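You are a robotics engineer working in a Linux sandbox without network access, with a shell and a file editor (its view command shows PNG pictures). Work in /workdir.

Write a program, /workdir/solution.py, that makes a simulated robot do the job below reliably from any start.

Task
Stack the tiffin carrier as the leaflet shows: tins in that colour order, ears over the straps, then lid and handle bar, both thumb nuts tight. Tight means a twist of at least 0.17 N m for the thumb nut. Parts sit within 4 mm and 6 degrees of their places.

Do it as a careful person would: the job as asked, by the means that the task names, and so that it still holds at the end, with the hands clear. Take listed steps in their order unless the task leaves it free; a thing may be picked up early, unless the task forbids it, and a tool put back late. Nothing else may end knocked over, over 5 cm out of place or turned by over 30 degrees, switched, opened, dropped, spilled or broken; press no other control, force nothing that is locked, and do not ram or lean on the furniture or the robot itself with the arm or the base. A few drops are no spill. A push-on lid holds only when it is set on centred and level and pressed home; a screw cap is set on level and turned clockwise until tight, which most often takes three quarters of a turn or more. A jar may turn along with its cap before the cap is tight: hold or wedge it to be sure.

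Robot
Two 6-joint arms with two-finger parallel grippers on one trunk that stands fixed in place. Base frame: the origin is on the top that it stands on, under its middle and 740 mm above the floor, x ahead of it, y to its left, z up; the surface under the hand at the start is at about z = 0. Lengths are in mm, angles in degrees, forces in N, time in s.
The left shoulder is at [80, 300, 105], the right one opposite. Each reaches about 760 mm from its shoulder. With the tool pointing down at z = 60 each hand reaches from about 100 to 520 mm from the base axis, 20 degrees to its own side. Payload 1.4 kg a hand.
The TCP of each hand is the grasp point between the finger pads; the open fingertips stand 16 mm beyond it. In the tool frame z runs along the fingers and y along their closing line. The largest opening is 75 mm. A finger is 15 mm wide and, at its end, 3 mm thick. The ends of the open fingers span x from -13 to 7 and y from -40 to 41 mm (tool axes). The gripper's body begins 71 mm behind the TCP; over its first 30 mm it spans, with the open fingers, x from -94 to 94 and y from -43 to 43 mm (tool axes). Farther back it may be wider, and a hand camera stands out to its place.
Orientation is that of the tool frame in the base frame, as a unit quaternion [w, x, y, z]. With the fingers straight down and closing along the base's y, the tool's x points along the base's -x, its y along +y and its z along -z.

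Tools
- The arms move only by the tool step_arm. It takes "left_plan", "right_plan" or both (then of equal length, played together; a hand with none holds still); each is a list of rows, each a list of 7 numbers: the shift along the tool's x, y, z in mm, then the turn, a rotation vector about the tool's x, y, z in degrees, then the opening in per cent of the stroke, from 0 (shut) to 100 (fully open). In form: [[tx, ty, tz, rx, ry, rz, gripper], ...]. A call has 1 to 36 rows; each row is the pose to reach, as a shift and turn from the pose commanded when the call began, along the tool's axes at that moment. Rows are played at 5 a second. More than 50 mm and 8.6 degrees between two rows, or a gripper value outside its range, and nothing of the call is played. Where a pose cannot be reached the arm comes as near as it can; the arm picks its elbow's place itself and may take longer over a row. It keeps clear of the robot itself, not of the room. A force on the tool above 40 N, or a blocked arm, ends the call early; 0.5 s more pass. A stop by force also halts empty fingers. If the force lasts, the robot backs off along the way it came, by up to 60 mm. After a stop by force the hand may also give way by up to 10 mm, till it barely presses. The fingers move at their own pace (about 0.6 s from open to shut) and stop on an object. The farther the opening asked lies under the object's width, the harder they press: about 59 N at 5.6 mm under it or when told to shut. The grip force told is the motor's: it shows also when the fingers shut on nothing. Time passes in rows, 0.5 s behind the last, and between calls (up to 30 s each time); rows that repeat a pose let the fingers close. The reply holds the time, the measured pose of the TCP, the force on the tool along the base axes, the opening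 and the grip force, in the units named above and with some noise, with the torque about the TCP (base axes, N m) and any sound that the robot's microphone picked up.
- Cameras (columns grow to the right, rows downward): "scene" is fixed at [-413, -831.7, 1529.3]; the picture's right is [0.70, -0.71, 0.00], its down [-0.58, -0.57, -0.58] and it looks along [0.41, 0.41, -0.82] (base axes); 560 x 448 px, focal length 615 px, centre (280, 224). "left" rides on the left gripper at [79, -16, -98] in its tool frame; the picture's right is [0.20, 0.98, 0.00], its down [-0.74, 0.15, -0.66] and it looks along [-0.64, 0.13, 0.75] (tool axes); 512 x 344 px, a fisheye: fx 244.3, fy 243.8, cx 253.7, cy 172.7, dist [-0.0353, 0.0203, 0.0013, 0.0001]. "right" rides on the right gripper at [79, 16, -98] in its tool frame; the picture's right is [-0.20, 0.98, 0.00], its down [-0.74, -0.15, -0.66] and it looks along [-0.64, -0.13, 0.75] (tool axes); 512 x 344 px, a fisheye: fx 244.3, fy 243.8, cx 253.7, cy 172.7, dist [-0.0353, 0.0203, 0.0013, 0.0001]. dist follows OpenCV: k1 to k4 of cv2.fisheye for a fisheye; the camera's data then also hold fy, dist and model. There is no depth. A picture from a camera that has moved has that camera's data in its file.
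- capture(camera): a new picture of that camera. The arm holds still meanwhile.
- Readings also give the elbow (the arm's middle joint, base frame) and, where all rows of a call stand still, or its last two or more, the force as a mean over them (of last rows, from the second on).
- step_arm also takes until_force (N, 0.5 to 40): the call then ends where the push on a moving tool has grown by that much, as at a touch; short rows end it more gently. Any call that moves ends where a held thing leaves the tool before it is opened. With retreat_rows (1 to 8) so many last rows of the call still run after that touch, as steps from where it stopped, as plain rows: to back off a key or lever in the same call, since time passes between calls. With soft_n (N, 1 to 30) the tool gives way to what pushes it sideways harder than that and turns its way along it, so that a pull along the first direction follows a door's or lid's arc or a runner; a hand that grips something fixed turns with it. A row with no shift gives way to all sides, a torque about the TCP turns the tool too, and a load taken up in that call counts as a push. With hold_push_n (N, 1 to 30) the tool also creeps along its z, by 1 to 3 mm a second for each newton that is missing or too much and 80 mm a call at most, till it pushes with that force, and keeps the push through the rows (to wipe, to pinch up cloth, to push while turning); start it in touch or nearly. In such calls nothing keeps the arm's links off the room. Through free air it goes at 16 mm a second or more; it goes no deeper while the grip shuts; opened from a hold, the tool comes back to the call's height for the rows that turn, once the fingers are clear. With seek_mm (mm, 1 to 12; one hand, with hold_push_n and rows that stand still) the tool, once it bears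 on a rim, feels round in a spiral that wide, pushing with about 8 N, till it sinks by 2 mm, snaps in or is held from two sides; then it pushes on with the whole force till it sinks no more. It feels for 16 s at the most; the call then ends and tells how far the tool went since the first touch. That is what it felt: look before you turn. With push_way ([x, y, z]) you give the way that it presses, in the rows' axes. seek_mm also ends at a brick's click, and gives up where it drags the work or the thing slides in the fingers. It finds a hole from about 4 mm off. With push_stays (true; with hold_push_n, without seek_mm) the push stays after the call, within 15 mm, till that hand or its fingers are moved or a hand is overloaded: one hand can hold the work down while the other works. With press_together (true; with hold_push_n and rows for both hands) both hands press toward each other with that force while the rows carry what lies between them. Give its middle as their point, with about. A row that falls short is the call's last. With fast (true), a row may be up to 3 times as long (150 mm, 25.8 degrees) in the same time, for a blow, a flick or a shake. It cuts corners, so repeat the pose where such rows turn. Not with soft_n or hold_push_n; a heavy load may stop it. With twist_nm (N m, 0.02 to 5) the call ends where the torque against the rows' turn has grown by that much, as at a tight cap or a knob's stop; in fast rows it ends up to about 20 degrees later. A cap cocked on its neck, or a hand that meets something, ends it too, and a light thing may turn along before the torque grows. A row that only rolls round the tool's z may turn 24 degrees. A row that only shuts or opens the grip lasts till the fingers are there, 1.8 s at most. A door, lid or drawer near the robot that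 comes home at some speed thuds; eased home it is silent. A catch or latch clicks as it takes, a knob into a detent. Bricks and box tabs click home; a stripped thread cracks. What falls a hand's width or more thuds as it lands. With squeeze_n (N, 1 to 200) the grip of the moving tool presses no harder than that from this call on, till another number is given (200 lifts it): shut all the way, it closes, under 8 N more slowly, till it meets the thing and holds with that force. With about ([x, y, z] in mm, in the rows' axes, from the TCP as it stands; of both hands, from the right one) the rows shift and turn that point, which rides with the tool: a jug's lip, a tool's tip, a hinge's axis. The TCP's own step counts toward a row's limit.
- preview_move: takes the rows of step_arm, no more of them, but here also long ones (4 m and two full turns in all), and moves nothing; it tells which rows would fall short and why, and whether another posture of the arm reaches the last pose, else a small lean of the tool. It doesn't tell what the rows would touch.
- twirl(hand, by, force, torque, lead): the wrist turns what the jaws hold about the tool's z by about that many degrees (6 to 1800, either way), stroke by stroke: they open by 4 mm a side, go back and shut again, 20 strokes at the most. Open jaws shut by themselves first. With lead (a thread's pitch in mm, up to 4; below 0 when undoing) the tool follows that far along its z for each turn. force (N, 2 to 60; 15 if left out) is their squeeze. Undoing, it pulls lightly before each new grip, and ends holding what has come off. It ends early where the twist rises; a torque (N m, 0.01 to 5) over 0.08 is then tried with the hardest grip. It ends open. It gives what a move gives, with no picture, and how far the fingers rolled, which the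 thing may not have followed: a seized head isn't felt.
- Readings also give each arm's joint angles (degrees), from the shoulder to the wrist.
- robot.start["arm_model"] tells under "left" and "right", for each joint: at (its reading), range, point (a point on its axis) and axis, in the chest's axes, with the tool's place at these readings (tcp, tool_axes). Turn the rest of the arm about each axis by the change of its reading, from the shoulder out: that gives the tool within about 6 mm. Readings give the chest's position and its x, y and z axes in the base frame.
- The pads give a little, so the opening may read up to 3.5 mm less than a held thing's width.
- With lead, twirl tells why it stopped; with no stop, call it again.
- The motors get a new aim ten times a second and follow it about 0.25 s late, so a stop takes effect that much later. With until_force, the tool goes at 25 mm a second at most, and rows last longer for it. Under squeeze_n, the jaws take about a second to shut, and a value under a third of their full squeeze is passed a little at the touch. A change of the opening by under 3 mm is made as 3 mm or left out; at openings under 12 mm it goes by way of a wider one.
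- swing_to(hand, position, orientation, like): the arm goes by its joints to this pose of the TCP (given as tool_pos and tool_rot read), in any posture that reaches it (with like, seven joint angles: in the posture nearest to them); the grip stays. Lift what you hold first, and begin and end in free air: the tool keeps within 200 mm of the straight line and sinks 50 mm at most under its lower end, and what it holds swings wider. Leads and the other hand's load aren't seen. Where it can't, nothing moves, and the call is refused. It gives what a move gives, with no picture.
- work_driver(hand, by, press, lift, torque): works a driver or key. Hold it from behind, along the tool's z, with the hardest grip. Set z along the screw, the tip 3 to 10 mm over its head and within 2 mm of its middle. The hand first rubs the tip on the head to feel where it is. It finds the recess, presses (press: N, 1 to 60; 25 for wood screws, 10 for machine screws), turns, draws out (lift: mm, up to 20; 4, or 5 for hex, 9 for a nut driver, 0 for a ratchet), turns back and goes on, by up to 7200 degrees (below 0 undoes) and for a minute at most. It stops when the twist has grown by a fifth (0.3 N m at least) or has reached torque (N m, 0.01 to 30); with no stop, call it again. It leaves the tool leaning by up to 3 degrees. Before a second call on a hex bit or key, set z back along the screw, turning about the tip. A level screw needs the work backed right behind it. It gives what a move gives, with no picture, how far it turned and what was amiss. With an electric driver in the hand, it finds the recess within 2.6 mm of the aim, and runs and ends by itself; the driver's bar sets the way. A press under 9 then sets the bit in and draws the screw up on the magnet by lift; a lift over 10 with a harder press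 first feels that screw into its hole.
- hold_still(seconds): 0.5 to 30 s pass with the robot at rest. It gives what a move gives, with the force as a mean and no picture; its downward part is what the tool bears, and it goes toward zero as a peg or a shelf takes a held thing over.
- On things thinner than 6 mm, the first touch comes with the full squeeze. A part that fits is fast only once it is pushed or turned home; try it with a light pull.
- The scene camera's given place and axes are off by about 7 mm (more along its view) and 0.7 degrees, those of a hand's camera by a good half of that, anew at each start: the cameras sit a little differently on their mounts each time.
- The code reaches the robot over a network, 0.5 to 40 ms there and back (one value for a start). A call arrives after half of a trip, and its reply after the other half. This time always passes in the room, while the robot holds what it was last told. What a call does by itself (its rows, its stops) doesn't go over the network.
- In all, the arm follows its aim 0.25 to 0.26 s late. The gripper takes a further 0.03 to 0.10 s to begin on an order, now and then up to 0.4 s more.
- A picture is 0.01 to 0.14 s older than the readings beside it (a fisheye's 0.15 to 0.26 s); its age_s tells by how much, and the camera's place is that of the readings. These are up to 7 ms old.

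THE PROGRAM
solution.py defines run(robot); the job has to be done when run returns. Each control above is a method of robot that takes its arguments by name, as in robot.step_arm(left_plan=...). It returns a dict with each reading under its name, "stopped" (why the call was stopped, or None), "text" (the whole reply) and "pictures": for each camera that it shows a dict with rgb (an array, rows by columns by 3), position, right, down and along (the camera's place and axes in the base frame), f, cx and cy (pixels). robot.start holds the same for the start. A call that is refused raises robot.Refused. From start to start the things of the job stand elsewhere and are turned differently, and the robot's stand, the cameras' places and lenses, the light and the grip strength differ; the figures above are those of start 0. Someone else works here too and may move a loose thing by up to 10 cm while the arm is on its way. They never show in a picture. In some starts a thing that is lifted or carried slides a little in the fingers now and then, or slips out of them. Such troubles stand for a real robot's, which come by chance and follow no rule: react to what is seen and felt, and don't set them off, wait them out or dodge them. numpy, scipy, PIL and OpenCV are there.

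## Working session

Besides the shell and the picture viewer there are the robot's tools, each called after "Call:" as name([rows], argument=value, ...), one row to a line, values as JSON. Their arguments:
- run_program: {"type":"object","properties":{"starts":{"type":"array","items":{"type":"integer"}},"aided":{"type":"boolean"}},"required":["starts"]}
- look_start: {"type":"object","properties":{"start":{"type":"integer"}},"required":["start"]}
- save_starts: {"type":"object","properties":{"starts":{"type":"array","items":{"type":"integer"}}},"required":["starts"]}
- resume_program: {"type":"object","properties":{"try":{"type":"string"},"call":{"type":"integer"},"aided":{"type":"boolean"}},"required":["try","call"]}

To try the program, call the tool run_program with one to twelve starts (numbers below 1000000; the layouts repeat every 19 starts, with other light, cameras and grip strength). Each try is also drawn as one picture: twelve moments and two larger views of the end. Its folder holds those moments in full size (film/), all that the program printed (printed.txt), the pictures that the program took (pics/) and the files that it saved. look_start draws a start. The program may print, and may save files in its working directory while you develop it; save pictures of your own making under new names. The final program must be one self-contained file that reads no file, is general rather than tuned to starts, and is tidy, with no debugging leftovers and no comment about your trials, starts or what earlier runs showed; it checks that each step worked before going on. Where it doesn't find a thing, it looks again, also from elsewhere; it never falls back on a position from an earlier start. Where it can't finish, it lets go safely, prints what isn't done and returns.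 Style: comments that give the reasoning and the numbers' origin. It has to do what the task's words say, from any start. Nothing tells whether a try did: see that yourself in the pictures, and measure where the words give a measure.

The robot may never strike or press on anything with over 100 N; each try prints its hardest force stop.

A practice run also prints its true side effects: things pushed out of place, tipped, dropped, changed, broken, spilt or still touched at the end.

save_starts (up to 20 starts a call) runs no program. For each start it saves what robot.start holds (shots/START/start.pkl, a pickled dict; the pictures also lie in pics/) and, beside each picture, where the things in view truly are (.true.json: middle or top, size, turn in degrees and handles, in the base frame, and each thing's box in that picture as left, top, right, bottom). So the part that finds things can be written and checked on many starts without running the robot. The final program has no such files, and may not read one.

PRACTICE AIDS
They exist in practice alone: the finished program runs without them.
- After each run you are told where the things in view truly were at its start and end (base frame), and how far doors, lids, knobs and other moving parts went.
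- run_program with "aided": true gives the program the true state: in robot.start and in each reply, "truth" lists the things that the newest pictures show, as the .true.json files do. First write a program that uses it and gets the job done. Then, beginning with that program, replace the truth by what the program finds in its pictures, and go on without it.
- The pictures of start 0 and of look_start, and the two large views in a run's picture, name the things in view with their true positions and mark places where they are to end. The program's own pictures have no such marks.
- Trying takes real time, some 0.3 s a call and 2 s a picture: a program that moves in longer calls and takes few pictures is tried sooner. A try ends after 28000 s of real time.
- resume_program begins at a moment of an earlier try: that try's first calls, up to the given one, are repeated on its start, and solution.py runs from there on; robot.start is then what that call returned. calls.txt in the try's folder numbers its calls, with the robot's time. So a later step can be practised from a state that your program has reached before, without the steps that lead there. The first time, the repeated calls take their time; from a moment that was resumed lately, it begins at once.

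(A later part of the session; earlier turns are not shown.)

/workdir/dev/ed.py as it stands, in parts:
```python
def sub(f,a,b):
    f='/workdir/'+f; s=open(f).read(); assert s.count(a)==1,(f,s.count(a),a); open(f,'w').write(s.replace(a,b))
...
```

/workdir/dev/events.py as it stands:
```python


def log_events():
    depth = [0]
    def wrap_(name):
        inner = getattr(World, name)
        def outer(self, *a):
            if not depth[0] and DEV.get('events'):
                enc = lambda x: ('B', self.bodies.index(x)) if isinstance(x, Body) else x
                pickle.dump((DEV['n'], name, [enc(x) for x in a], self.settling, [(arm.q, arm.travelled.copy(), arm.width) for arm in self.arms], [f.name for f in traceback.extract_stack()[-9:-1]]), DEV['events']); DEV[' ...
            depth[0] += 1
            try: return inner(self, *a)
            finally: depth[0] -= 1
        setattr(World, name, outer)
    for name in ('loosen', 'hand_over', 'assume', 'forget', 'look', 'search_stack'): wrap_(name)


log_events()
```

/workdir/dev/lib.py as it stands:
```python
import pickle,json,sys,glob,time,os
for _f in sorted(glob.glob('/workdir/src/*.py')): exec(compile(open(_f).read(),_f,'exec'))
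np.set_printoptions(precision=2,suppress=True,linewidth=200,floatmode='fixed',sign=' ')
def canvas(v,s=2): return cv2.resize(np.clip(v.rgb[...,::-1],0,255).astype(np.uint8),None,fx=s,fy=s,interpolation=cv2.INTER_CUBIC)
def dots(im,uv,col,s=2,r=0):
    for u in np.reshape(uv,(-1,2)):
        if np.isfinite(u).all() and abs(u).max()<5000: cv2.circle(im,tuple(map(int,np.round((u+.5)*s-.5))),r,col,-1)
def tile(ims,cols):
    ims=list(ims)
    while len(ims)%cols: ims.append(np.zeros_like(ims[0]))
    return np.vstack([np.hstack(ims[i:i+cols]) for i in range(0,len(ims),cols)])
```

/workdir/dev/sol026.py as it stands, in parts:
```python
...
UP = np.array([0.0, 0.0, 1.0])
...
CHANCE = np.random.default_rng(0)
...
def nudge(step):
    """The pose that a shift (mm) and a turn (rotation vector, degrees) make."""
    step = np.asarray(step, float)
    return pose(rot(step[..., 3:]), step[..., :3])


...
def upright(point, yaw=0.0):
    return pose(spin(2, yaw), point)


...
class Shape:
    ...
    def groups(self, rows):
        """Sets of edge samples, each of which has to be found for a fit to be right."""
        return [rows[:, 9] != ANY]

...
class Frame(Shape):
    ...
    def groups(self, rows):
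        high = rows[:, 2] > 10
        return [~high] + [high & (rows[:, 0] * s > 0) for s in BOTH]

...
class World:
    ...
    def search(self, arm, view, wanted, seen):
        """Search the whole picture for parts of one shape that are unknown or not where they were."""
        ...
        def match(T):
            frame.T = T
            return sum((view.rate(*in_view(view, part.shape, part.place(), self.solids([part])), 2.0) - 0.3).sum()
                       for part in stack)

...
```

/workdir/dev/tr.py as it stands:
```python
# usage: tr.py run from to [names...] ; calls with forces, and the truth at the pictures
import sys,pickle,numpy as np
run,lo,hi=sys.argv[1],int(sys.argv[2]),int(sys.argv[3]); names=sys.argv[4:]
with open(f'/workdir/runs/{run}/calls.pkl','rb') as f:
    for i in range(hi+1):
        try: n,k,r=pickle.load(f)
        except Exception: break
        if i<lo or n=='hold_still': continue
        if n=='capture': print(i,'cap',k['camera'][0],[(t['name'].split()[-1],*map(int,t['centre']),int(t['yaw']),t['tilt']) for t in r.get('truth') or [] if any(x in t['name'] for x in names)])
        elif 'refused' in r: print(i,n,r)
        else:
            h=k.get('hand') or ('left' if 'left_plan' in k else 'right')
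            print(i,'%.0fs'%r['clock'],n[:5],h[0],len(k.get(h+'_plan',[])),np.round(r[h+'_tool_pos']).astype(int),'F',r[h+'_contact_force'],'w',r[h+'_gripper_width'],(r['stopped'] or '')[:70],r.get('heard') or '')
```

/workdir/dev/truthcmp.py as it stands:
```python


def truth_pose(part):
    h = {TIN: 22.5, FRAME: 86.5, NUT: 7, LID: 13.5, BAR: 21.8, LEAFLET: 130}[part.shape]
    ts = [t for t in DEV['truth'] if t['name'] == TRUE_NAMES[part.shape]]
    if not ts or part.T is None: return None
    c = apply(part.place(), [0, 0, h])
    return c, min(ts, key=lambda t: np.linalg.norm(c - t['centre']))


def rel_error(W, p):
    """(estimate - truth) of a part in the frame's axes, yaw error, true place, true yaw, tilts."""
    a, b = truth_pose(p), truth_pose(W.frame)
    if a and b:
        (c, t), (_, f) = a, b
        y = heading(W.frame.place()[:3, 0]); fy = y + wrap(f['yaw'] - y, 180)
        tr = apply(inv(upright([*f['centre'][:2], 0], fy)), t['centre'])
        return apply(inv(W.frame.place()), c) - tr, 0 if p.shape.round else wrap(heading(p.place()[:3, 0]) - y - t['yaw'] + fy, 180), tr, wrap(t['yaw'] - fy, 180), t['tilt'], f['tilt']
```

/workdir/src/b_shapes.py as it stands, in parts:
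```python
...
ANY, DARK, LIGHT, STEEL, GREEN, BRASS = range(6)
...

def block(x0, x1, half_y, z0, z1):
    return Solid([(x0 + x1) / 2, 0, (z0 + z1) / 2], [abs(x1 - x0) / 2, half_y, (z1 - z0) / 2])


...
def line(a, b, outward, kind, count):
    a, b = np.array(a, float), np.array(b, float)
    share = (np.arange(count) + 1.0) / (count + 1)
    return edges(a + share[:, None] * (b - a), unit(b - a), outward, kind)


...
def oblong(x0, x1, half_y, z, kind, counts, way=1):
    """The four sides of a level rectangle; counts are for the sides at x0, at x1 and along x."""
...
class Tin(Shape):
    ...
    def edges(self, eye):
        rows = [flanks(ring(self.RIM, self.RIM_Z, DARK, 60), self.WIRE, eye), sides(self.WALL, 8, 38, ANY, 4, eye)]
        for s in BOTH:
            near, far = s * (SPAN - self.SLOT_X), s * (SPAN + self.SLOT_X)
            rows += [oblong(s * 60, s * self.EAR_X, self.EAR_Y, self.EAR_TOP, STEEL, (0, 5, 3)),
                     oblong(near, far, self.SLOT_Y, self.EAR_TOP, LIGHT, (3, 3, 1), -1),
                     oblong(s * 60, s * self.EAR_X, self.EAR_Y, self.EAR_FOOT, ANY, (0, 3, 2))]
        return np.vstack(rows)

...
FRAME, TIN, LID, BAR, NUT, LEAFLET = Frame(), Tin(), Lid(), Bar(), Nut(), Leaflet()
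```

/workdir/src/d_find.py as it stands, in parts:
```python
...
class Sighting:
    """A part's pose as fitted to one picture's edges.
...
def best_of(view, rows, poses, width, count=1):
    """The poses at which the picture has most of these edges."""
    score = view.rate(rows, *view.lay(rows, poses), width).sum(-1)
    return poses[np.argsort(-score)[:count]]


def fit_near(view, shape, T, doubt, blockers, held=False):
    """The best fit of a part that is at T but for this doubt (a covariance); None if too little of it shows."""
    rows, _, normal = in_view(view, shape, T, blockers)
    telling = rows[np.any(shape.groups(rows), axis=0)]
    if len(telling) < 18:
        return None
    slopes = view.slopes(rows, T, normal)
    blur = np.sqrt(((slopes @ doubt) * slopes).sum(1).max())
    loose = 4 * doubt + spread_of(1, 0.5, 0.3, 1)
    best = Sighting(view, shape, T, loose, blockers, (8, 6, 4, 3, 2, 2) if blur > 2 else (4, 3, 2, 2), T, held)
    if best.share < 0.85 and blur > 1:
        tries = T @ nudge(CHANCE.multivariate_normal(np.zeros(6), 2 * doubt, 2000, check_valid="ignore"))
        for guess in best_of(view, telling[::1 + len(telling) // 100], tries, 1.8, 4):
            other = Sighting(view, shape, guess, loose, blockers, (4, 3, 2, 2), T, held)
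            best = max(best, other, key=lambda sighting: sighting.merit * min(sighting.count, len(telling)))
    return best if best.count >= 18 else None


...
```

View /tmp/a.jpg

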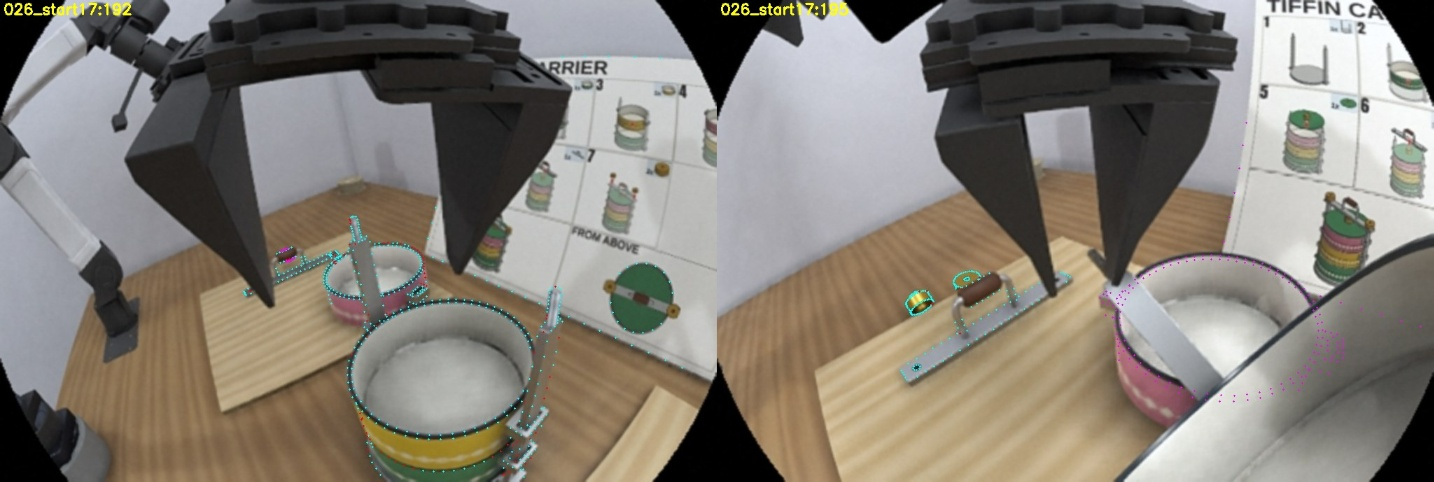

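```bash
cd /workdir; python3 dev/tr.py 026_start7 1040 1062 frame tin | cut -c1-200; grep -v TRUTH runs/026_start7/dev.txt | awk '$1>=985 && $1<=1062' | cut -c1-180; echo; python3 dev/tr.py 026_start8 1319 1332 bar| cut -c1-160 | tail -5; awk '$1>=1318 && $1<=1332' runs/026_start8/dev.txt | cut -c1-160; awk '$1>=3640 && $1<=3668' runs/026_start13/dev.txt | cut -c1-160
```

```text
1040 924s step_ r 1 [ 372 -158  193] F [1.3, 0.3, -4.2] w 3.6  
1041 925s step_ r 1 [ 372 -159  194] F [3.1, 1.4, -3.0] w 3.6  
1042 926s step_ r 1 [ 372 -159  194] F [2.7, -0.3, -3.8] w 3.6  
1043 926s step_ r 1 [ 371 -159  195] F [3.5, -0.1, -4.0] w 3.6  
1044 927s step_ r 1 [ 371 -159  195] F [2.1, 0.4, -4.5] w 3.6  
1046 cap r [('frame', 400, -206, 91, 35, 4), ('tin', 404, -204, 35, 35, 4), ('tin', 401, -204, 76, -145, 4), ('tin', 393, -206, 161, -145, 15)]
1048 cap r [('frame', 400, -205, 91, 35, 4), ('tin', 404, -204, 35, 35, 4), ('tin', 401, -204, 76, -145, 4), ('tin', 393, -206, 161, -145, 15)]
1050 933s step_ r 6 [ 356 -163  215] F [-2.9, -0.3, -13.4] w 3.7  
1052 938s step_ r 12 [ 283 -460  276] F [1.1, 1.0, -11.5] w 4.0  
1053 942s step_ l 16 [ 336 -104  150] F [0.0, 1.8, -0.5] w 75.0  
1055 cap l [('frame', 258, -503, 164, -37, 8), ('tin', 264, -507, 108, -37, 8), ('tin', 259, -503, 149, 143, 8), ('tin', 247, -498, 243, 145, 10)]
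1056 946s step_ l 9 [ 287 -206  179] F [-1.3, 3.7, -1.8] w 75.0  
1058 cap l [('frame', 257, -502, 161, -37, 7), ('tin', 262, -506, 105, -37, 7), ('tin', 259, -502, 146, 143, 7), ('tin', 247, -498, 243, 146, 11)]
1059 950s step_ l 8 [ 435 -164  193] F [-3.8, 2.3, -0.1] w 75.0  
1061 cap l [('frame', 257, -501, 160, -36, 7), ('tin', 262, -504, 105, -37, 7), ('tin', 258, -501, 145, 144, 7), ('tin', 247, -498, 242, 146, 12)]
1062 955s step_ l 10 [383 -86 131] F [0.4, -1.1, 2.7] w 75.0  
985 883s look r 0.2 tin2:0.95/104/0 tin0:1.00/70/0 fra4:0.67/60/3 lea5:0.94/30/1 bar6:0.97/77/1 | 
988 886s look r 0.3 tin0:1.00/64/4 fra4:0.85/58/3 lea5:0.90/27/2 bar6:0.99/77/2 | tin2:0.28/105/-1
990 888s look r 0.3 tin2:0.98/104/9 tin0:1.00/65/1 fra4:0.88/56/2 lea5:0.97/28/2 bar6:0.99/77/0 | 
1015 906s aim [12.8, 12.4, 13.0, 13.5, 13.1, 13.0, 13.0, 13.0, 12.9, 12.6, 12.5, 12.4, 11.9, 11.3, 10.5, 10.4, 10.2, 10.0, 9.5, 9.0, 8.5, 8.3, 8.0, 8.0, 7.6] h 9.7
1017 907s look r 0.4 tin0:1.00/56/10 fra4:0.76/58/3 lea5:0.97/30/24 bar6:1.00/60/2 | tin2:0.33/105/-1
1019 908s look r 0.3 tin2:0.70/104/5 tin0:0.99/65/6 fra4:0.78/62/3 lea5:0.97/32/14 bar6:1.00/60/1 | 
1044 927s aim [9.9, 9.8, 9.2, 8.8, 8.5, 7.8, 7.6, 7.3, 7.1, 7.7, 7.3, 7.3, 6.9, 7.3, 9.7, 5.1, 4.4, 2.7, 2.9, 4.7, 5.6, 6.7, 6.6, 7.6, 8.0] h 0.6
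1046 928s look r 0.6 lea5:0.91/33/8 bar6:1.00/49/1 | tin2:0.21/106/-1 tin0:0.41/62/-1 fra4:0.40/55/-1
1048 930s look r 0.4 lea5:0.94/33/2 bar6:1.00/49/1 | tin2:0.45/103/-1 tin0:0.31/60/-1 tin1:0.42/22/-1 fra4:0.49/52/-1
1048 930s SETBACK the tin isn't to be seen in the hand ['stack_tin', 'mate', 'watch']
1055 943s look l 0.7 lid3:0.96/21/4 bar6:1.00/31/1 nut8:0.81/65/1 | tin0:0.10/124/-1 tin1:0.12/55/-1 fra4:0.05/136/-1
1058 947s look l 0.8 lea5:0.98/49/1 bar6:0.93/43/2 | tin0:0.09/111/-1 tin1:0.05/36/-1 fra4:0.07/131/-1
1061 952s look l 0.5 lea5:1.00/46/15 bar6:1.00/48/1 | tin0:0.10/134/-1 fra4:0.07/89/-1

1327 1229s step_ r 2 [327 302  57] F [1.8, 5.8, 0.8] w 35.0  
1328 1230s step_ r 1 [327 302  62] F [1.5, 5.0, -1.4] w 35.0  
1329 1231s step_ r 1 [327 302  62] F [0.0, -0.3, -1.0] w 35.0  
1330 1232s step_ r 1 [327 303  63] F [-0.2, 0.6, -0.6] w 35.0  
1331 1233s step_ r 2 [327 304  64] F [0.2, 1.6, 0.2] w 14.3  
1318 1217s look r 0.4 lid3:0.82/71/1 tin1:0.92/36/2 fra4:0.78/92/10 lea5:1.00/64/1 | tin0:0.48/29/-1
1318 1217s   sits lid True [ 0.29  0.47 -0.54 -0.10  0.07  0.34] rise -0.4
1318 1217s CHECKPOINT 6
1318 1217s best r 22 room 18.9 margin 13.5 cost 8.0 [ 40.00 -15.00  13.00 -47.00  -6.00 -39.00]
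1318 1217s best r 24 room 19.1 margin 12.7 cost 7.9 [ 40.00 -15.00  14.00 -47.00  -7.00 -39.00]
1321 1222s look r 0.7 bar6:0.93/38/19 nut7:0.92/50/6 | nut8:0.53/88/-1
1330 1232s settle 8 [-1.47  0.74 -0.96 -0.36  0.14  0.10]
1331 1233s closed handle bar 14.3 55.2 [ 1.03  0.47  0.70  0.05 -0.16  0.02]
1331 1233s SETBACK a straight move lies beyond the arm's reach ['put_bar', 'bring', 'take', 'glide', 'line']
3643 3091s look r 0.3 lid3:0.88/46/2 bar6:0.71/43/1 lea5:1.00/49/2 | 
3646 3094s look r 0.3 lid3:0.89/52/3 tin1:1.00/35/1 tin2:0.69/27/2 tin0:0.69/52/7 bar6:0.82/55/1 fra4:0.91/64/13 lea5:1.00/40/2 | 
3646 3094s   sits handle bar True [-0.49 -0.36  0.98  0.11 -0.22 -0.25] rise 1.3
3646 3094s CHECKPOINT 7
3650 3102s look l 0.5 lid3:0.64/51/5 tin1:0.62/30/2 tin2:1.00/18/1 tin0:0.76/60/13 nut7:0.93/66/4 nut8:0.80/87/2 | bar6:0.33/53/-1
3653 3107s look l 0.3 nut8:0.76/77/9 nut7:0.80/64/8 | 
3654 3112s best r 89 room 14.9 margin 22.8 cost 0.6 [ 25.00  20.00 -27.00 -26.00  -3.00  -7.00]
3654 3112s best r 113 room 12.3 margin 19.4 cost 0.6 [ 22.00  21.00 -28.00 -25.00   9.00  12.00]
3657 3119s look r 0.3 nut7:0.91/65/1M nut8:0.76/31/19 | 
3666 3127s settle 8 [-0.68  0.71 -0.24  0.11 -0.10 -0.15]
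3667 3128s closed thumb nut 22.1 56.8 [ 1.12 -0.59  1.04 -0.05  0.01  0.14]
3667 3128s SETBACK a straight move lies beyond the arm's reach ['screw_on', 'bring', 'take', 'glide', 'line']
```

```bash
cd /workdir; cat dev/ed.py
cat > /tmp/e.py <<'EOF'
exec(open('/workdir/dev/ed.py').read())
sub('b_shapes.py','''            rows += [oblong(s * 60, s * self.EAR_X, self.EAR_Y, self.EAR_TOP, STEEL, (0, 5, 3)),
                     oblong(near, far, self.SLOT_Y, self.EAR_TOP, LIGHT, (3, 3, 1), -1),
                     oblong(s * 60, s * self.EAR_X, self.EAR_Y, self.EAR_FOOT, ANY, (0, 3, 2))]
''','''            rows += [oblong(s * 60, s * self.EAR_X, self.EAR_Y, self.EAR_TOP, STEEL, (0, 5, 4)),
                     oblong(near, far, self.SLOT_Y, self.EAR_TOP, LIGHT, (3, 3, 2), -1),
                     oblong(s * 60, s * self.EAR_X, self.EAR_Y, self.EAR_FOOT, ANY, (0, 3, 2))]
            rows += [line([s * self.EAR_X, y, self.EAR_FOOT], [s * self.EAR_X, y, self.EAR_TOP], [s, y, 0], ANY, 3)
                     for y in (-self.EAR_Y, self.EAR_Y)]
''')
sub('b_shapes.py','''def block(x0, x1''','''class Hull:
    """The convex body round some corners; it only hides."""

    def __init__(self, corners):
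        self.faces = ConvexHull(corners).equations

    def hides(self, eye, points, grow):
        outward = (points - eye) @ self.faces[:, :3].T + 1e-9
        crossing = (grow - self.faces @ [*eye, 1]) / outward
        return np.where(outward < 0, crossing, 0).max(-1, initial=0) < np.where(outward > 0, crossing, 1).min(-1, initial=1)


def block(x0, x1''')
sub('d_find.py','''    if best.share < 0.85 and blur > 1:
        tries = T @ nudge(CHANCE.multivariate_normal(np.zeros(6), 2 * doubt, 2000, check_valid="ignore"))
        for guess in best_of(view, telling[::1 + len(telling) // 100], tries, 1.8, 4):
            other = Sighting(view, shape, guess, loose, blockers, (4, 3, 2, 2), T, held)
            best = max(best, other, key=lambda sighting: sighting.merit * min(sighting.count, len(telling)))
    return best if best.count >= 18 else None
''','''
    def or_better(guesses):
        others = [Sighting(view, shape, guess, loose, blockers, (4, 3, 2, 2), T, held) for guess in guesses]
        return max(best, *others, key=lambda sighting: sighting.merit * min(sighting.count, len(telling)))

    if best.share < 0.85 and blur > 1:
        tries = T @ nudge(CHANCE.multivariate_normal(np.zeros(6), 2 * doubt, 2000, check_valid="ignore"))
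        best = or_better(best_of(view, telling[::1 + len(telling) // 100], tries, 1.8, 4))
    if held and shape is TIN:
        # A grip turns a tin by some degrees. Its rim fits at any turn: only the sides of an ear tell which it is.
        ears = rows[(np.abs(rows[:, 0]) > 61) & (np.abs(rows[:, 7]) > 0.9)]
        best = or_better(best_of(view, ears, best.T @ upright(0 * UP, np.arange(-15, 15, 0.25)), 1.5))
    return best if best.count >= 18 else None
''')
EOF
python3 /tmp/e.py; ls -la runs/026*/events.pkl; pgrep -f t12.py
```

```text
def sub(f,a,b):
    f='/workdir/'+f; s=open(f).read(); assert s.count(a)==1,(f,s.count(a),a); open(f,'w').write(s.replace(a,b))
def between(f,a,b,new):
    """replace from the start of a up to (not including) b; b=None: to the end"""
    f='/workdir/'+f; s=open(f).read(); assert s.count(a)==1,(f,s.count(a),a); i=s.index(a); j=len(s) if b is None else s.index(b,i+len(a)); open(f,'w').write(s[:i]+new+s[j:])
-rw-r--r-- 1 agent agent 706103 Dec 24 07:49 runs/026_start10/events.pkl
-rw-r--r-- 1 agent agent   2084 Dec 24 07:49 runs/026_start3/events.pkl
-rw-r--r-- 1 agent agent 568843 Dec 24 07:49 runs/026_start8/events.pkl
6105
6224Traceback (most recent call last):
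  File "/tmp/e.py", line 2, in <module>
    sub('b_shapes.py','''            rows += [oblong(s * 60, s * self.EAR_X, self.EAR_Y, self.EAR_TOP, STEEL, (0, 5, 3)),
    ~~~^^^^^^^^^^^^^^^^^^^^^^^^^^^^^^^^^^^^^^^^^^^^^^^^^^^^^^^^^^^^^^^^^^^^^^^^^^^^^^^^^^^^^^^^^^^^^^^^^^^^^^^^^^^^^^^^^^
                         oblong(near, far, self.SLOT_Y, self.EAR_TOP, LIGHT, (3, 3, 1), -1),
                         ^^^^^^^^^^^^^^^^^^^^^^^^^^^^^^^^^^^^^^^^^^^^^^^^^^^^^^^^^^^^^^^^^^^
    ...<5 lines>...
                         for y in (-self.EAR_Y, self.EAR_Y)]
                         ^^^^^^^^^^^^^^^^^^^^^^^^^^^^^^^^^^^
    ''')
    ^^^^
  File "<string>", line 2, in sub
FileNotFoundError: [Errno 2] No such file or directory: '/workdir/b_shapes.py'
```

```bash
cd /workdir; sed -i "s#f='/workdir/'+f;#f='/workdir/'+(f if '/' in f else 'src/'+f);#" dev/ed.py; python3 /tmp/e.py; export OMP_NUM_THREADS=1 OPENBLAS_NUM_THREADS=1; cat > dev/relsum.py <<'EOF'
# per hold: median and spread of the estimate's error against the frame while mating
import sys,re,numpy as np
for path in sys.argv[1:]:
    L=open(path).read().split('\n'); groups=[]; last=None
    for i,l in enumerate(L):
        m=re.match(r"(\d+) \S+\s+REL (\w+) \[(.*?)\] yaw (\S+)",l)
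        if not m: continue
        if "'mate'" not in l: last=None; continue
        sh=re.search(r' %s\d:(\S+?)/'%m.group(2),L[i-1])
        if last is None: last=[]; groups.append((m.group(1),m.group(2),last))
        last.append([*map(float,m.group(3).split()),float(m.group(4))])
    print(path.split('/')[-2])
    for n,name,g in groups:
        g=np.array(g); print('  ',n,name,len(g),'first3',np.median(g[1:4],0).round(1),'all',np.median(g,0).round(1),'sd',g.std(0).round(1))
EOF
sleep 420; pgrep -f t12.py; ls -la runs/026*/events.pkl | wc -l
```

```text
6284
12
```

```bash
cd /workdir; export OMP_NUM_THREADS=1 OPENBLAS_NUM_THREADS=1; time (printf "026_start10 830\n026_start8 1400\n026_start13 1600\n026_start3 1040\n026_start2 700\n026_start16 700\n026_start4 400\n026_start6 400\n026_start11 400\n" | xargs -P2 -L1 python3 dev/t13.py); python3 dev/relsum.py /tmp/rp/026_start*/dev.txt
```

```text
026_start10
   49 tin 9 first3 [-1.3  0.2  2.2 -1.1] all [-1.5  0.2  2.4 -1. ] sd [0.3 0.5 0.3 0.3]
   114 tin 70 first3 [-2.3  0.9  2.5 -0.3] all [-1.2  0.6  2.   0.2] sd [0.5 0.4 0.7 0.4]
   661 tin 7 first3 [-0.8  1.1  1.9 -0.3] all [-0.9  1.1  1.8 -0.4] sd [0.1 0.3 0.3 0.1]
   717 tin 7 first3 [-0.4  0.9  1.1 -0.9] all [-0.3  0.9  1.  -0.9] sd [0.3 0.2 0.2 0.4]
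   800 bar 4 first3 [-0.7  0.8  0.6  0.1] all [-0.8  0.8  0.6 -0. ] sd [0.2 0.1 0.3 0.2]
026_start11
   68 tin 7 first3 [ 0.   1.4  0.5 -0.8] all [ 0.2  1.1  0.5 -0.9] sd [0.2 0.3 0.2 0.2]
   120 tin 8 first3 [ 0.4  0.7  0.8 -0.7] all [ 0.4  0.7  0.8 -0.8] sd [0.3 0.1 0.2 0.4]
   195 tin 8 first3 [ 0.6  1.1  0.4 -1.5] all [ 0.6  0.6  0.4 -1. ] sd [0.3 0.3 0.4 0.3]
   278 bar 4 first3 [-0.1  0.1 -0.6 -0.1] all [-0.1  0.  -0.8 -0.2] sd [0.2 0.4 0.3 0.3]
   346 nut 3 first3 [ 0.  -0.1 -0.4  0. ] all [-0.2  0.  -0.2  0. ] sd [0.3 0.1 0.2 0. ]
026_start13
   106 tin 57 first3 [0.1 0.9 0.8 1.2] all [-1.7  0.1  2.3  0.2] sd [1.1 0.8 0.9 0.8]
   908 tin 51 first3 [-1.5  0.6  3.4  0.3] all [-3.1  0.6  2.9 -0.1] sd [1.3 0.5 0.5 0.6]
   1359 tin 8 first3 [-0.6  0.1  1.3  0.8] all [-0.8  0.   1.4  0.6] sd [0.2 0.3 0.3 0.4]
   1407 tin 23 first3 [-0.8  0.9  1.9  1.1] all [-1.4  0.8  1.8  0.7] sd [0.8 0.4 0.5 0.4]
026_start16
   45 tin 7 first3 [ 7.7 -5.8  1.8 -2.5] all [ 1.8 -7.3  2.  -2.5] sd [5.1 5.3 1.6 1.8]
   167 tin 20 first3 [0.9 2.5 0.8 0.7] all [-1.7  2.   2.8  0.2] sd [6.7 1.8 2.2 1.2]
   550 tin 18 first3 [12.8 -9.6  0.1 -2.3] all [ 21.6 -11.   -0.2  -4.7] sd [7.  3.9 1.1 2.1]
026_start18
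026_start2
   64 tin 6 first3 [ 6.7  1.6 -2.3  1.5] all [ 5.   1.9 -0.6  2.4] sd [4.4 1.9 1.5 2.7]
   156 tin 7 first3 [-0.4 -0.6  1.2 -0.3] all [-0.4 -0.2  1.1 -0.3] sd [0.2 0.4 0.4 0.3]
   205 tin 7 first3 [ 0.1  0.2  0.7 -0.1] all [0.  0.2 0.7 0. ] sd [0.1 0.4 0.3 0.1]
   256 tin 29 first3 [ 0.  -1.3  0.5  0. ] all [ 0.  -2.8  0.1 -0.1] sd [0.5 0.8 0.5 0.4]
026_start3
   73 tin 31 first3 [ 0.7  0.1  0.8 -0.5] all [-0.6 -1.1  0.8 -0.6] sd [1.  0.8 0.5 0.5]
   267 tin 48 first3 [ 1.1 -0.8  0.6 -0.3] all [ 0.   0.1  0.6 -0.2] sd [0.7 0.5 0.3 0.4]
   715 tin 31 first3 [0.7 0.6 1.9 0.8] all [-0.5  0.6  0.7  0.9] sd [0.7 0.3 0.6 0.5]
   899 tin 8 first3 [-0.6  0.6  0.4  0. ] all [-0.4  0.6  0.4 -0.1] sd [0.2 0.3 0.2 0.3]
   1005 bar 4 first3 [-1.1  0.8  0.9 -0.1] all [-1.4  0.8  0.8 -0.4] sd [0.5 0.2 0.2 0.4]
026_start4
   47 tin 8 first3 [ 0.1 -0.7  1.3  0. ] all [ 0.3 -0.8  1.6 -0. ] sd [0.7 0.2 0.4 0.2]
   101 tin 8 first3 [ 0.8 -0.9  1.7  0. ] all [ 1.1 -0.6  1.9  0. ] sd [0.2 0.2 0.3 0.1]
   160 tin 8 first3 [ 0.9 -0.8  1.9  0. ] all [ 0.9 -0.4  1.9 -0. ] sd [0.3 0.3 0.4 0.2]
   236 bar 27 first3 [ 2.5 -0.4  1.8  0. ] all [ 2.8 -0.4  2.   0.1] sd [0.4 0.3 0.4 0.3]
   402 nut 1 first3 [nan nan nan nan] all [-0.4 -0.1 -0.1  0. ] sd [0. 0. 0. 0.]
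026_start6
   55 tin 7 first3 [ 0.4 -1.8  0.2 -0.1] all [ 0.4 -2.   0.2  0. ] sd [0.2 0.3 0.2 0.1]
   110 tin 8 first3 [ 0.  -0.3  0.5 -0.1] all [ 0.1 -0.4  0.4 -0.1] sd [0.3 0.2 0.2 0.3]
   165 tin 8 first3 [ 0.8  1.1  0.4 -0.9] all [ 0.6  1.1  0.2 -0.9] sd [0.2 0.2 0.2 0.3]
   245 bar 5 first3 [-0.4  0.2 -0.2 -0.3] all [-0.2  0.2 -0.4 -0.3] sd [0.4 0.3 0.4 0.2]
   325 nut 4 first3 [ 0.3  0.2 -0.4  0. ] all [ 0.3  0.2 -0.4  0. ] sd [0.1 0.5 0.2 0. ]
026_start8
   55 tin 3 first3 [ 0.8 -2.6  4.  -4.6] all [-1.1 -1.5  2.  -2. ] sd [3.3 1.5 2.1 3. ]
   123 tin 7 first3 [ 5.3  6.  -1.2 -2.6] all [-0.1  1.1  1.4 -0.3] sd [3.  2.8 5.6 4.5]
   219 tin 26 first3 [-0.1  0.7  1.4  0. ] all [-0.5  0.7  2.5 -0.1] sd [0.6 0.4 0.9 0.4]
   421 tin 9 first3 [-0.7  0.2  1.9  0.1] all [-1.1  0.2  2.  -0.1] sd [0.5 0.3 0.4 0.1]
   484 tin 52 first3 [0.4 0.4 1.4 0.2] all [ 0.  -0.5  1.3 -0.1] sd [0.4 0.5 0.5 0.5]
   703 tin 8 first3 [-0.8 -0.8  1.9 -1.5] all [-0.8 -1.2  1.7 -1.4] sd [0.3 0.4 0.5 0.4]
   757 tin 45 first3 [-1.3  0.3  1.9  0.1] all [-0.2  0.5  0.9  0.6] sd [0.9 0.4 0.7 0.5]
   1111 tin 34 first3 [0.1 1.  0.6 2.6] all [-0.4  1.1  0.8  2. ] sd [0.3 0.4 0.4 1. ]
   1361 bar 5 first3 [-0.2  1.2  0.1  0.2] all [0.  1.2 0.1 0.2] sd [0.3 0.4 0.6 0.3]
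real	3m56.499s
user	6m30.291s
sys	0m8.848s
numpy/_core/fromnumeric.py:3860: RuntimeWarning: Mean of empty slice.
  return _methods._mean(a, axis=axis, dtype=dtype,
numpy/_core/_methods.py:136: RuntimeWarning: invalid value encountered in divide
  ret = um.true_divide(
```

```bash
cd /workdir; python3 - <<'EOF'
import re,glob,numpy as np
for r in ['024_start0','024_start1','024_start14','024_start5','025_start5','026_start4','026_start6','026_start11','026_start17','026_start10']:
    n=[];bad=[]
    for l in open(f'/workdir/runs/{r}/dev.txt'):
        m=re.match(r'(\d+) \S+ aim (\[.*\])',l)
        if m:
            e=eval(m.group(2)); n.append(len(e))
            w=max([min(e[i:i+8]) for i in range(len(e)-7)],default=0)
            if w>2.2: bad.append((int(m.group(1)),w))
    print(r,len(n),np.mean(n).round(1) if n else 0,max(n,default=0),bad)
EOF
grep -h "  near\|  down" runs/026_start{4,6,11,17,8,13}/dev.txt | cut -c1-100 | awk 'NR%2==0' | head -40; cat dev/fake.py dev/t11.py | head -70
```

```text
024_start0 19 3.9 11 []
024_start1 19 7.0 24 [(72, 2.5), (163, 2.4)]
024_start14 19 3.3 16 []
024_start5 13 3.5 10 []
025_start5 5 5.4 11 []
026_start4 33 3.6 19 []
026_start6 20 3.0 8 []
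026_start11 17 4.1 13 []
026_start17 20 4.2 18 []
026_start10 177 7.2 25 [(1162, 2.9), (1468, 2.3), (1576, 2.3), (1997, 2.5)]
77 114s   down [-0.29 -0.03  1.14  0.09  0.26 -0.23] [0.0, 0.5, 7.2]
136 178s   down [-0.35  0.56  1.06  0.14 -0.25  0.04] [-0.4, 0.4, 7.4]
189 235s   down [ 0.06  0.33  0.63  0.27 -0.18  0.08] [1.4, 1.7, 4.8]
215 266s   down [ 0.39 -0.17  0.14 -0.18 -0.10  0.15] [1.6, 1.4, 3.9]
423 466s   down [-0.52 -0.22 -0.13 -0.05 -0.18  0.45] [2.0, 1.6, 3.0]
82 132s   near [ 0.08 -0.78  6.98 -0.02  0.24 -0.23] [-0.1, 0.0, 0.3]
141 192s   near [-0.17 -0.50  7.76 -0.05  0.13  0.36] [0.8, 0.4, -0.3]
191 241s   near [ 0.31  0.79  7.09  0.41  0.12 -0.18] [2.0, 0.4, 0.6]
217 273s   near [-1.41  1.75  6.10 -0.16  0.10 -0.24] [1.7, 0.4, -0.1]
268 323s   down [-0.29  1.33 -0.19  0.69  0.21 -0.00] [0.5, -0.2, 3.7]
500 726s   down [ 0.12 -0.71 -0.15  0.07  0.41 -1.49] [0.4, -1.2, 5.9]
94 143s   down [ 0.13 -0.00 -0.53 -0.05 -0.11 -0.31] [-0.7, -1.0, 6.8]
158 206s   down [ 0.10 -0.72 -0.42 -0.24 -0.15 -0.48] [-0.1, -0.6, 6.5]
226 279s   down [ 0.13 -0.04  0.54 -0.56 -0.08 -0.08] [1.3, 1.4, 3.4]
256 314s   down [-0.05 -1.33 -0.09 -0.57 -0.96 -0.44] [2.3, 1.7, 2.8]
367 438s   down [ 0.62  0.08 -0.49 -0.06 -0.66 -0.12] [2.7, 2.5, 3.6]
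93 137s   near [-0.11  0.86  5.71  0.83  0.40 -0.73] [0.1, 0.8, 0.7]
171 208s   near [-1.26  1.49  5.38  0.50  0.15 -0.72] [1.9, 0.5, -1.0]
240 283s   near [-0.67 -0.46  7.65 -0.22  0.20 -0.26] [0.7, 2.6, 0.2]
267 315s   near [-1.31  1.38  7.09  0.56  0.51  0.21] [1.9, 1.6, 2.1]
333 374s   down [-0.86 -1.16  2.20 -0.95  0.78 -0.11] [-0.1, 1.6, 3.8]
588 811s   down [-0.19  1.24 -0.50  0.21  0.43 -0.13] [1.2, 0.6, 4.1]
463 499s   down [-0.37  0.04  0.83 -0.01  0.27 -0.13] [-1.2, -1.2, 5.6]
733 736s   down [-0.14  0.62  0.28 -0.00 -0.16  0.10] [0.5, 0.9, 6.5]
1279 1176s   down [-0.74 -0.32  0.71  0.24 -0.09  0.04] [2.8, 2.0, 1.9]
1310 1209s   down [ 1.01  0.77 -0.40 -0.25 -0.29  0.12] [2.0, 3.2, 2.4]
1502 1416s   down [-0.42  0.71 -0.53  0.26 -0.18  0.16] [3.0, 3.0, 3.7]
1382 1223s   near [ 1.67 -0.05  5.51  0.66 -0.67  0.12] [0.2, 0.2, -0.1]
2448 2080s   near [ 0.40  0.43  8.92 -0.43 -0.09 -1.28] [-1.6, 0.2, 0.2]
3531 2982s   near [-1.49 -1.19 11.25 -0.46  0.01  2.24] [3.4, -0.3, -0.3]
3570 3024s   near [-0.32  0.03  4.36  0.20  0.03  0.15] [2.3, 1.1, 0.2]
3639 3087s   down [-2.06 -0.26  1.92 -0.27  1.18  0.13] [2.8, 1.5, 3.7]
3946 3628s   down [-0.39  0.97  0.15  0.19  0.35  0.02] [2.3, 2.2, 4.3]
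# a kinematic stand-in for the robot, to catch crashes before a real try
class Fake:
    class Refused(Exception): pass
    def __init__(s,n):
        s.start=pickle.load(open(f'/workdir/shots/{n}/start.pkl','rb')); s.T={h:read_pose(s.start,h) for h in('left','right')}; s.w={h:75 for h in s.T}; s.t=0
        T={}
        for f in glob.glob(f'/workdir/shots/{n}/pics/*.true.json'):
            for t in json.load(open(f))['things']: T[(t['name'],*t['centre'])]=t
        s.start['truth']=list(T.values())
    def r(s):
        r=dict(s.start,stopped=None,clock=s.t,pictures={})
        for h,T in s.T.items():
            x,y,z,w=Rotation.from_matrix(T[:3,:3]).as_quat(); r[h+'_tool_pos']=T[:3,3].tolist(); r[h+'_tool_rot']=[w,x,y,z]; r[h+'_gripper_width']=s.w[h]
        return r
    def hold_still(s,seconds): s.t+=seconds; return s.r()
    def capture(s,camera): return dict(pictures={camera:dict(s.start['pictures'][camera],rgb=np.zeros((344,512,3),np.uint8))})
    def swing_to(s,hand,position,orientation,like=None):
        s.T[hand]=read_pose({hand+'_tool_pos':position,hand+'_tool_rot':orientation},hand); return s.r()
    def step_arm(s,**k):
        for h in s.T:
            if h+'_plan' in k:
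                p=np.array(k[h+'_plan']); assert len(p)<=36 and np.isfinite(p).all()
                N=nudge(np.vstack([np.zeros(6),p[:,:6]])); g=gap(N[:-1],N[1:]); m=3 if k.get('fast') else 1
                assert np.linalg.norm(g[:,:3],axis=1).max()<=50*m and np.linalg.norm(g[:,3:],axis=1).max()<=8.6*m
                s.T[h]=s.T[h]@N[-1]; s.w[h]=p[-1,6]*.75; s.t+=len(p)*.2+.5
        return s.r()
# dry run of the whole job on the kinematic fake
__name__='x'
exec(open('/workdir/dev/t6.py').read())
_s=Turner.measure
def see_nut(s): s.nut.T[2,3]=max(NUT_SEAT,s.nut.T[2,3]-3); return _s(s)
Turner.measure=see_nut
_w=Turner.twists
def twists(s,*a):
    for t in _w(s,*a): yield 1.0*(s.arm.opening==0)
Turner.twists=twists
_l=Handling.let_go
def let_go(s,*a): _l(s,*a); DEV['w']=0
Handling.let_go=let_go
_lo=Job.lower
def lower(s,seat):
    p=s.right.held; s.right.glide(s.tool_at(seat)); s.let_go(s.right,s.world.frame,p.shape.width); p.T=seat.copy(); assert s.sits(p,seat)
Job.lower=lower
_st=Turner.steady
def steady(s,h,t): print('   ',s.arm.hand,'lean',s.lean,'helper lean %.0f'%(180-tilt(t)),end=''); _st(s,h,t); h.follow(h.posture(t)[None])
Turner.steady=steady
for n in map(int,sys.argv[1:]):
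    job=fake_job(n); t=time.process_time(); say('=====',n)
    steps=job.steps()[2:]
    while steps and job.persist(steps[0][1]): steps.pop(0)
    print(n,[s[0] for s in steps][:1],job.persist(job.stand_back),'%.0fs cpu, %.0fs sim'%(time.process_time()-t,job.right.robot.t),flush=True)
```

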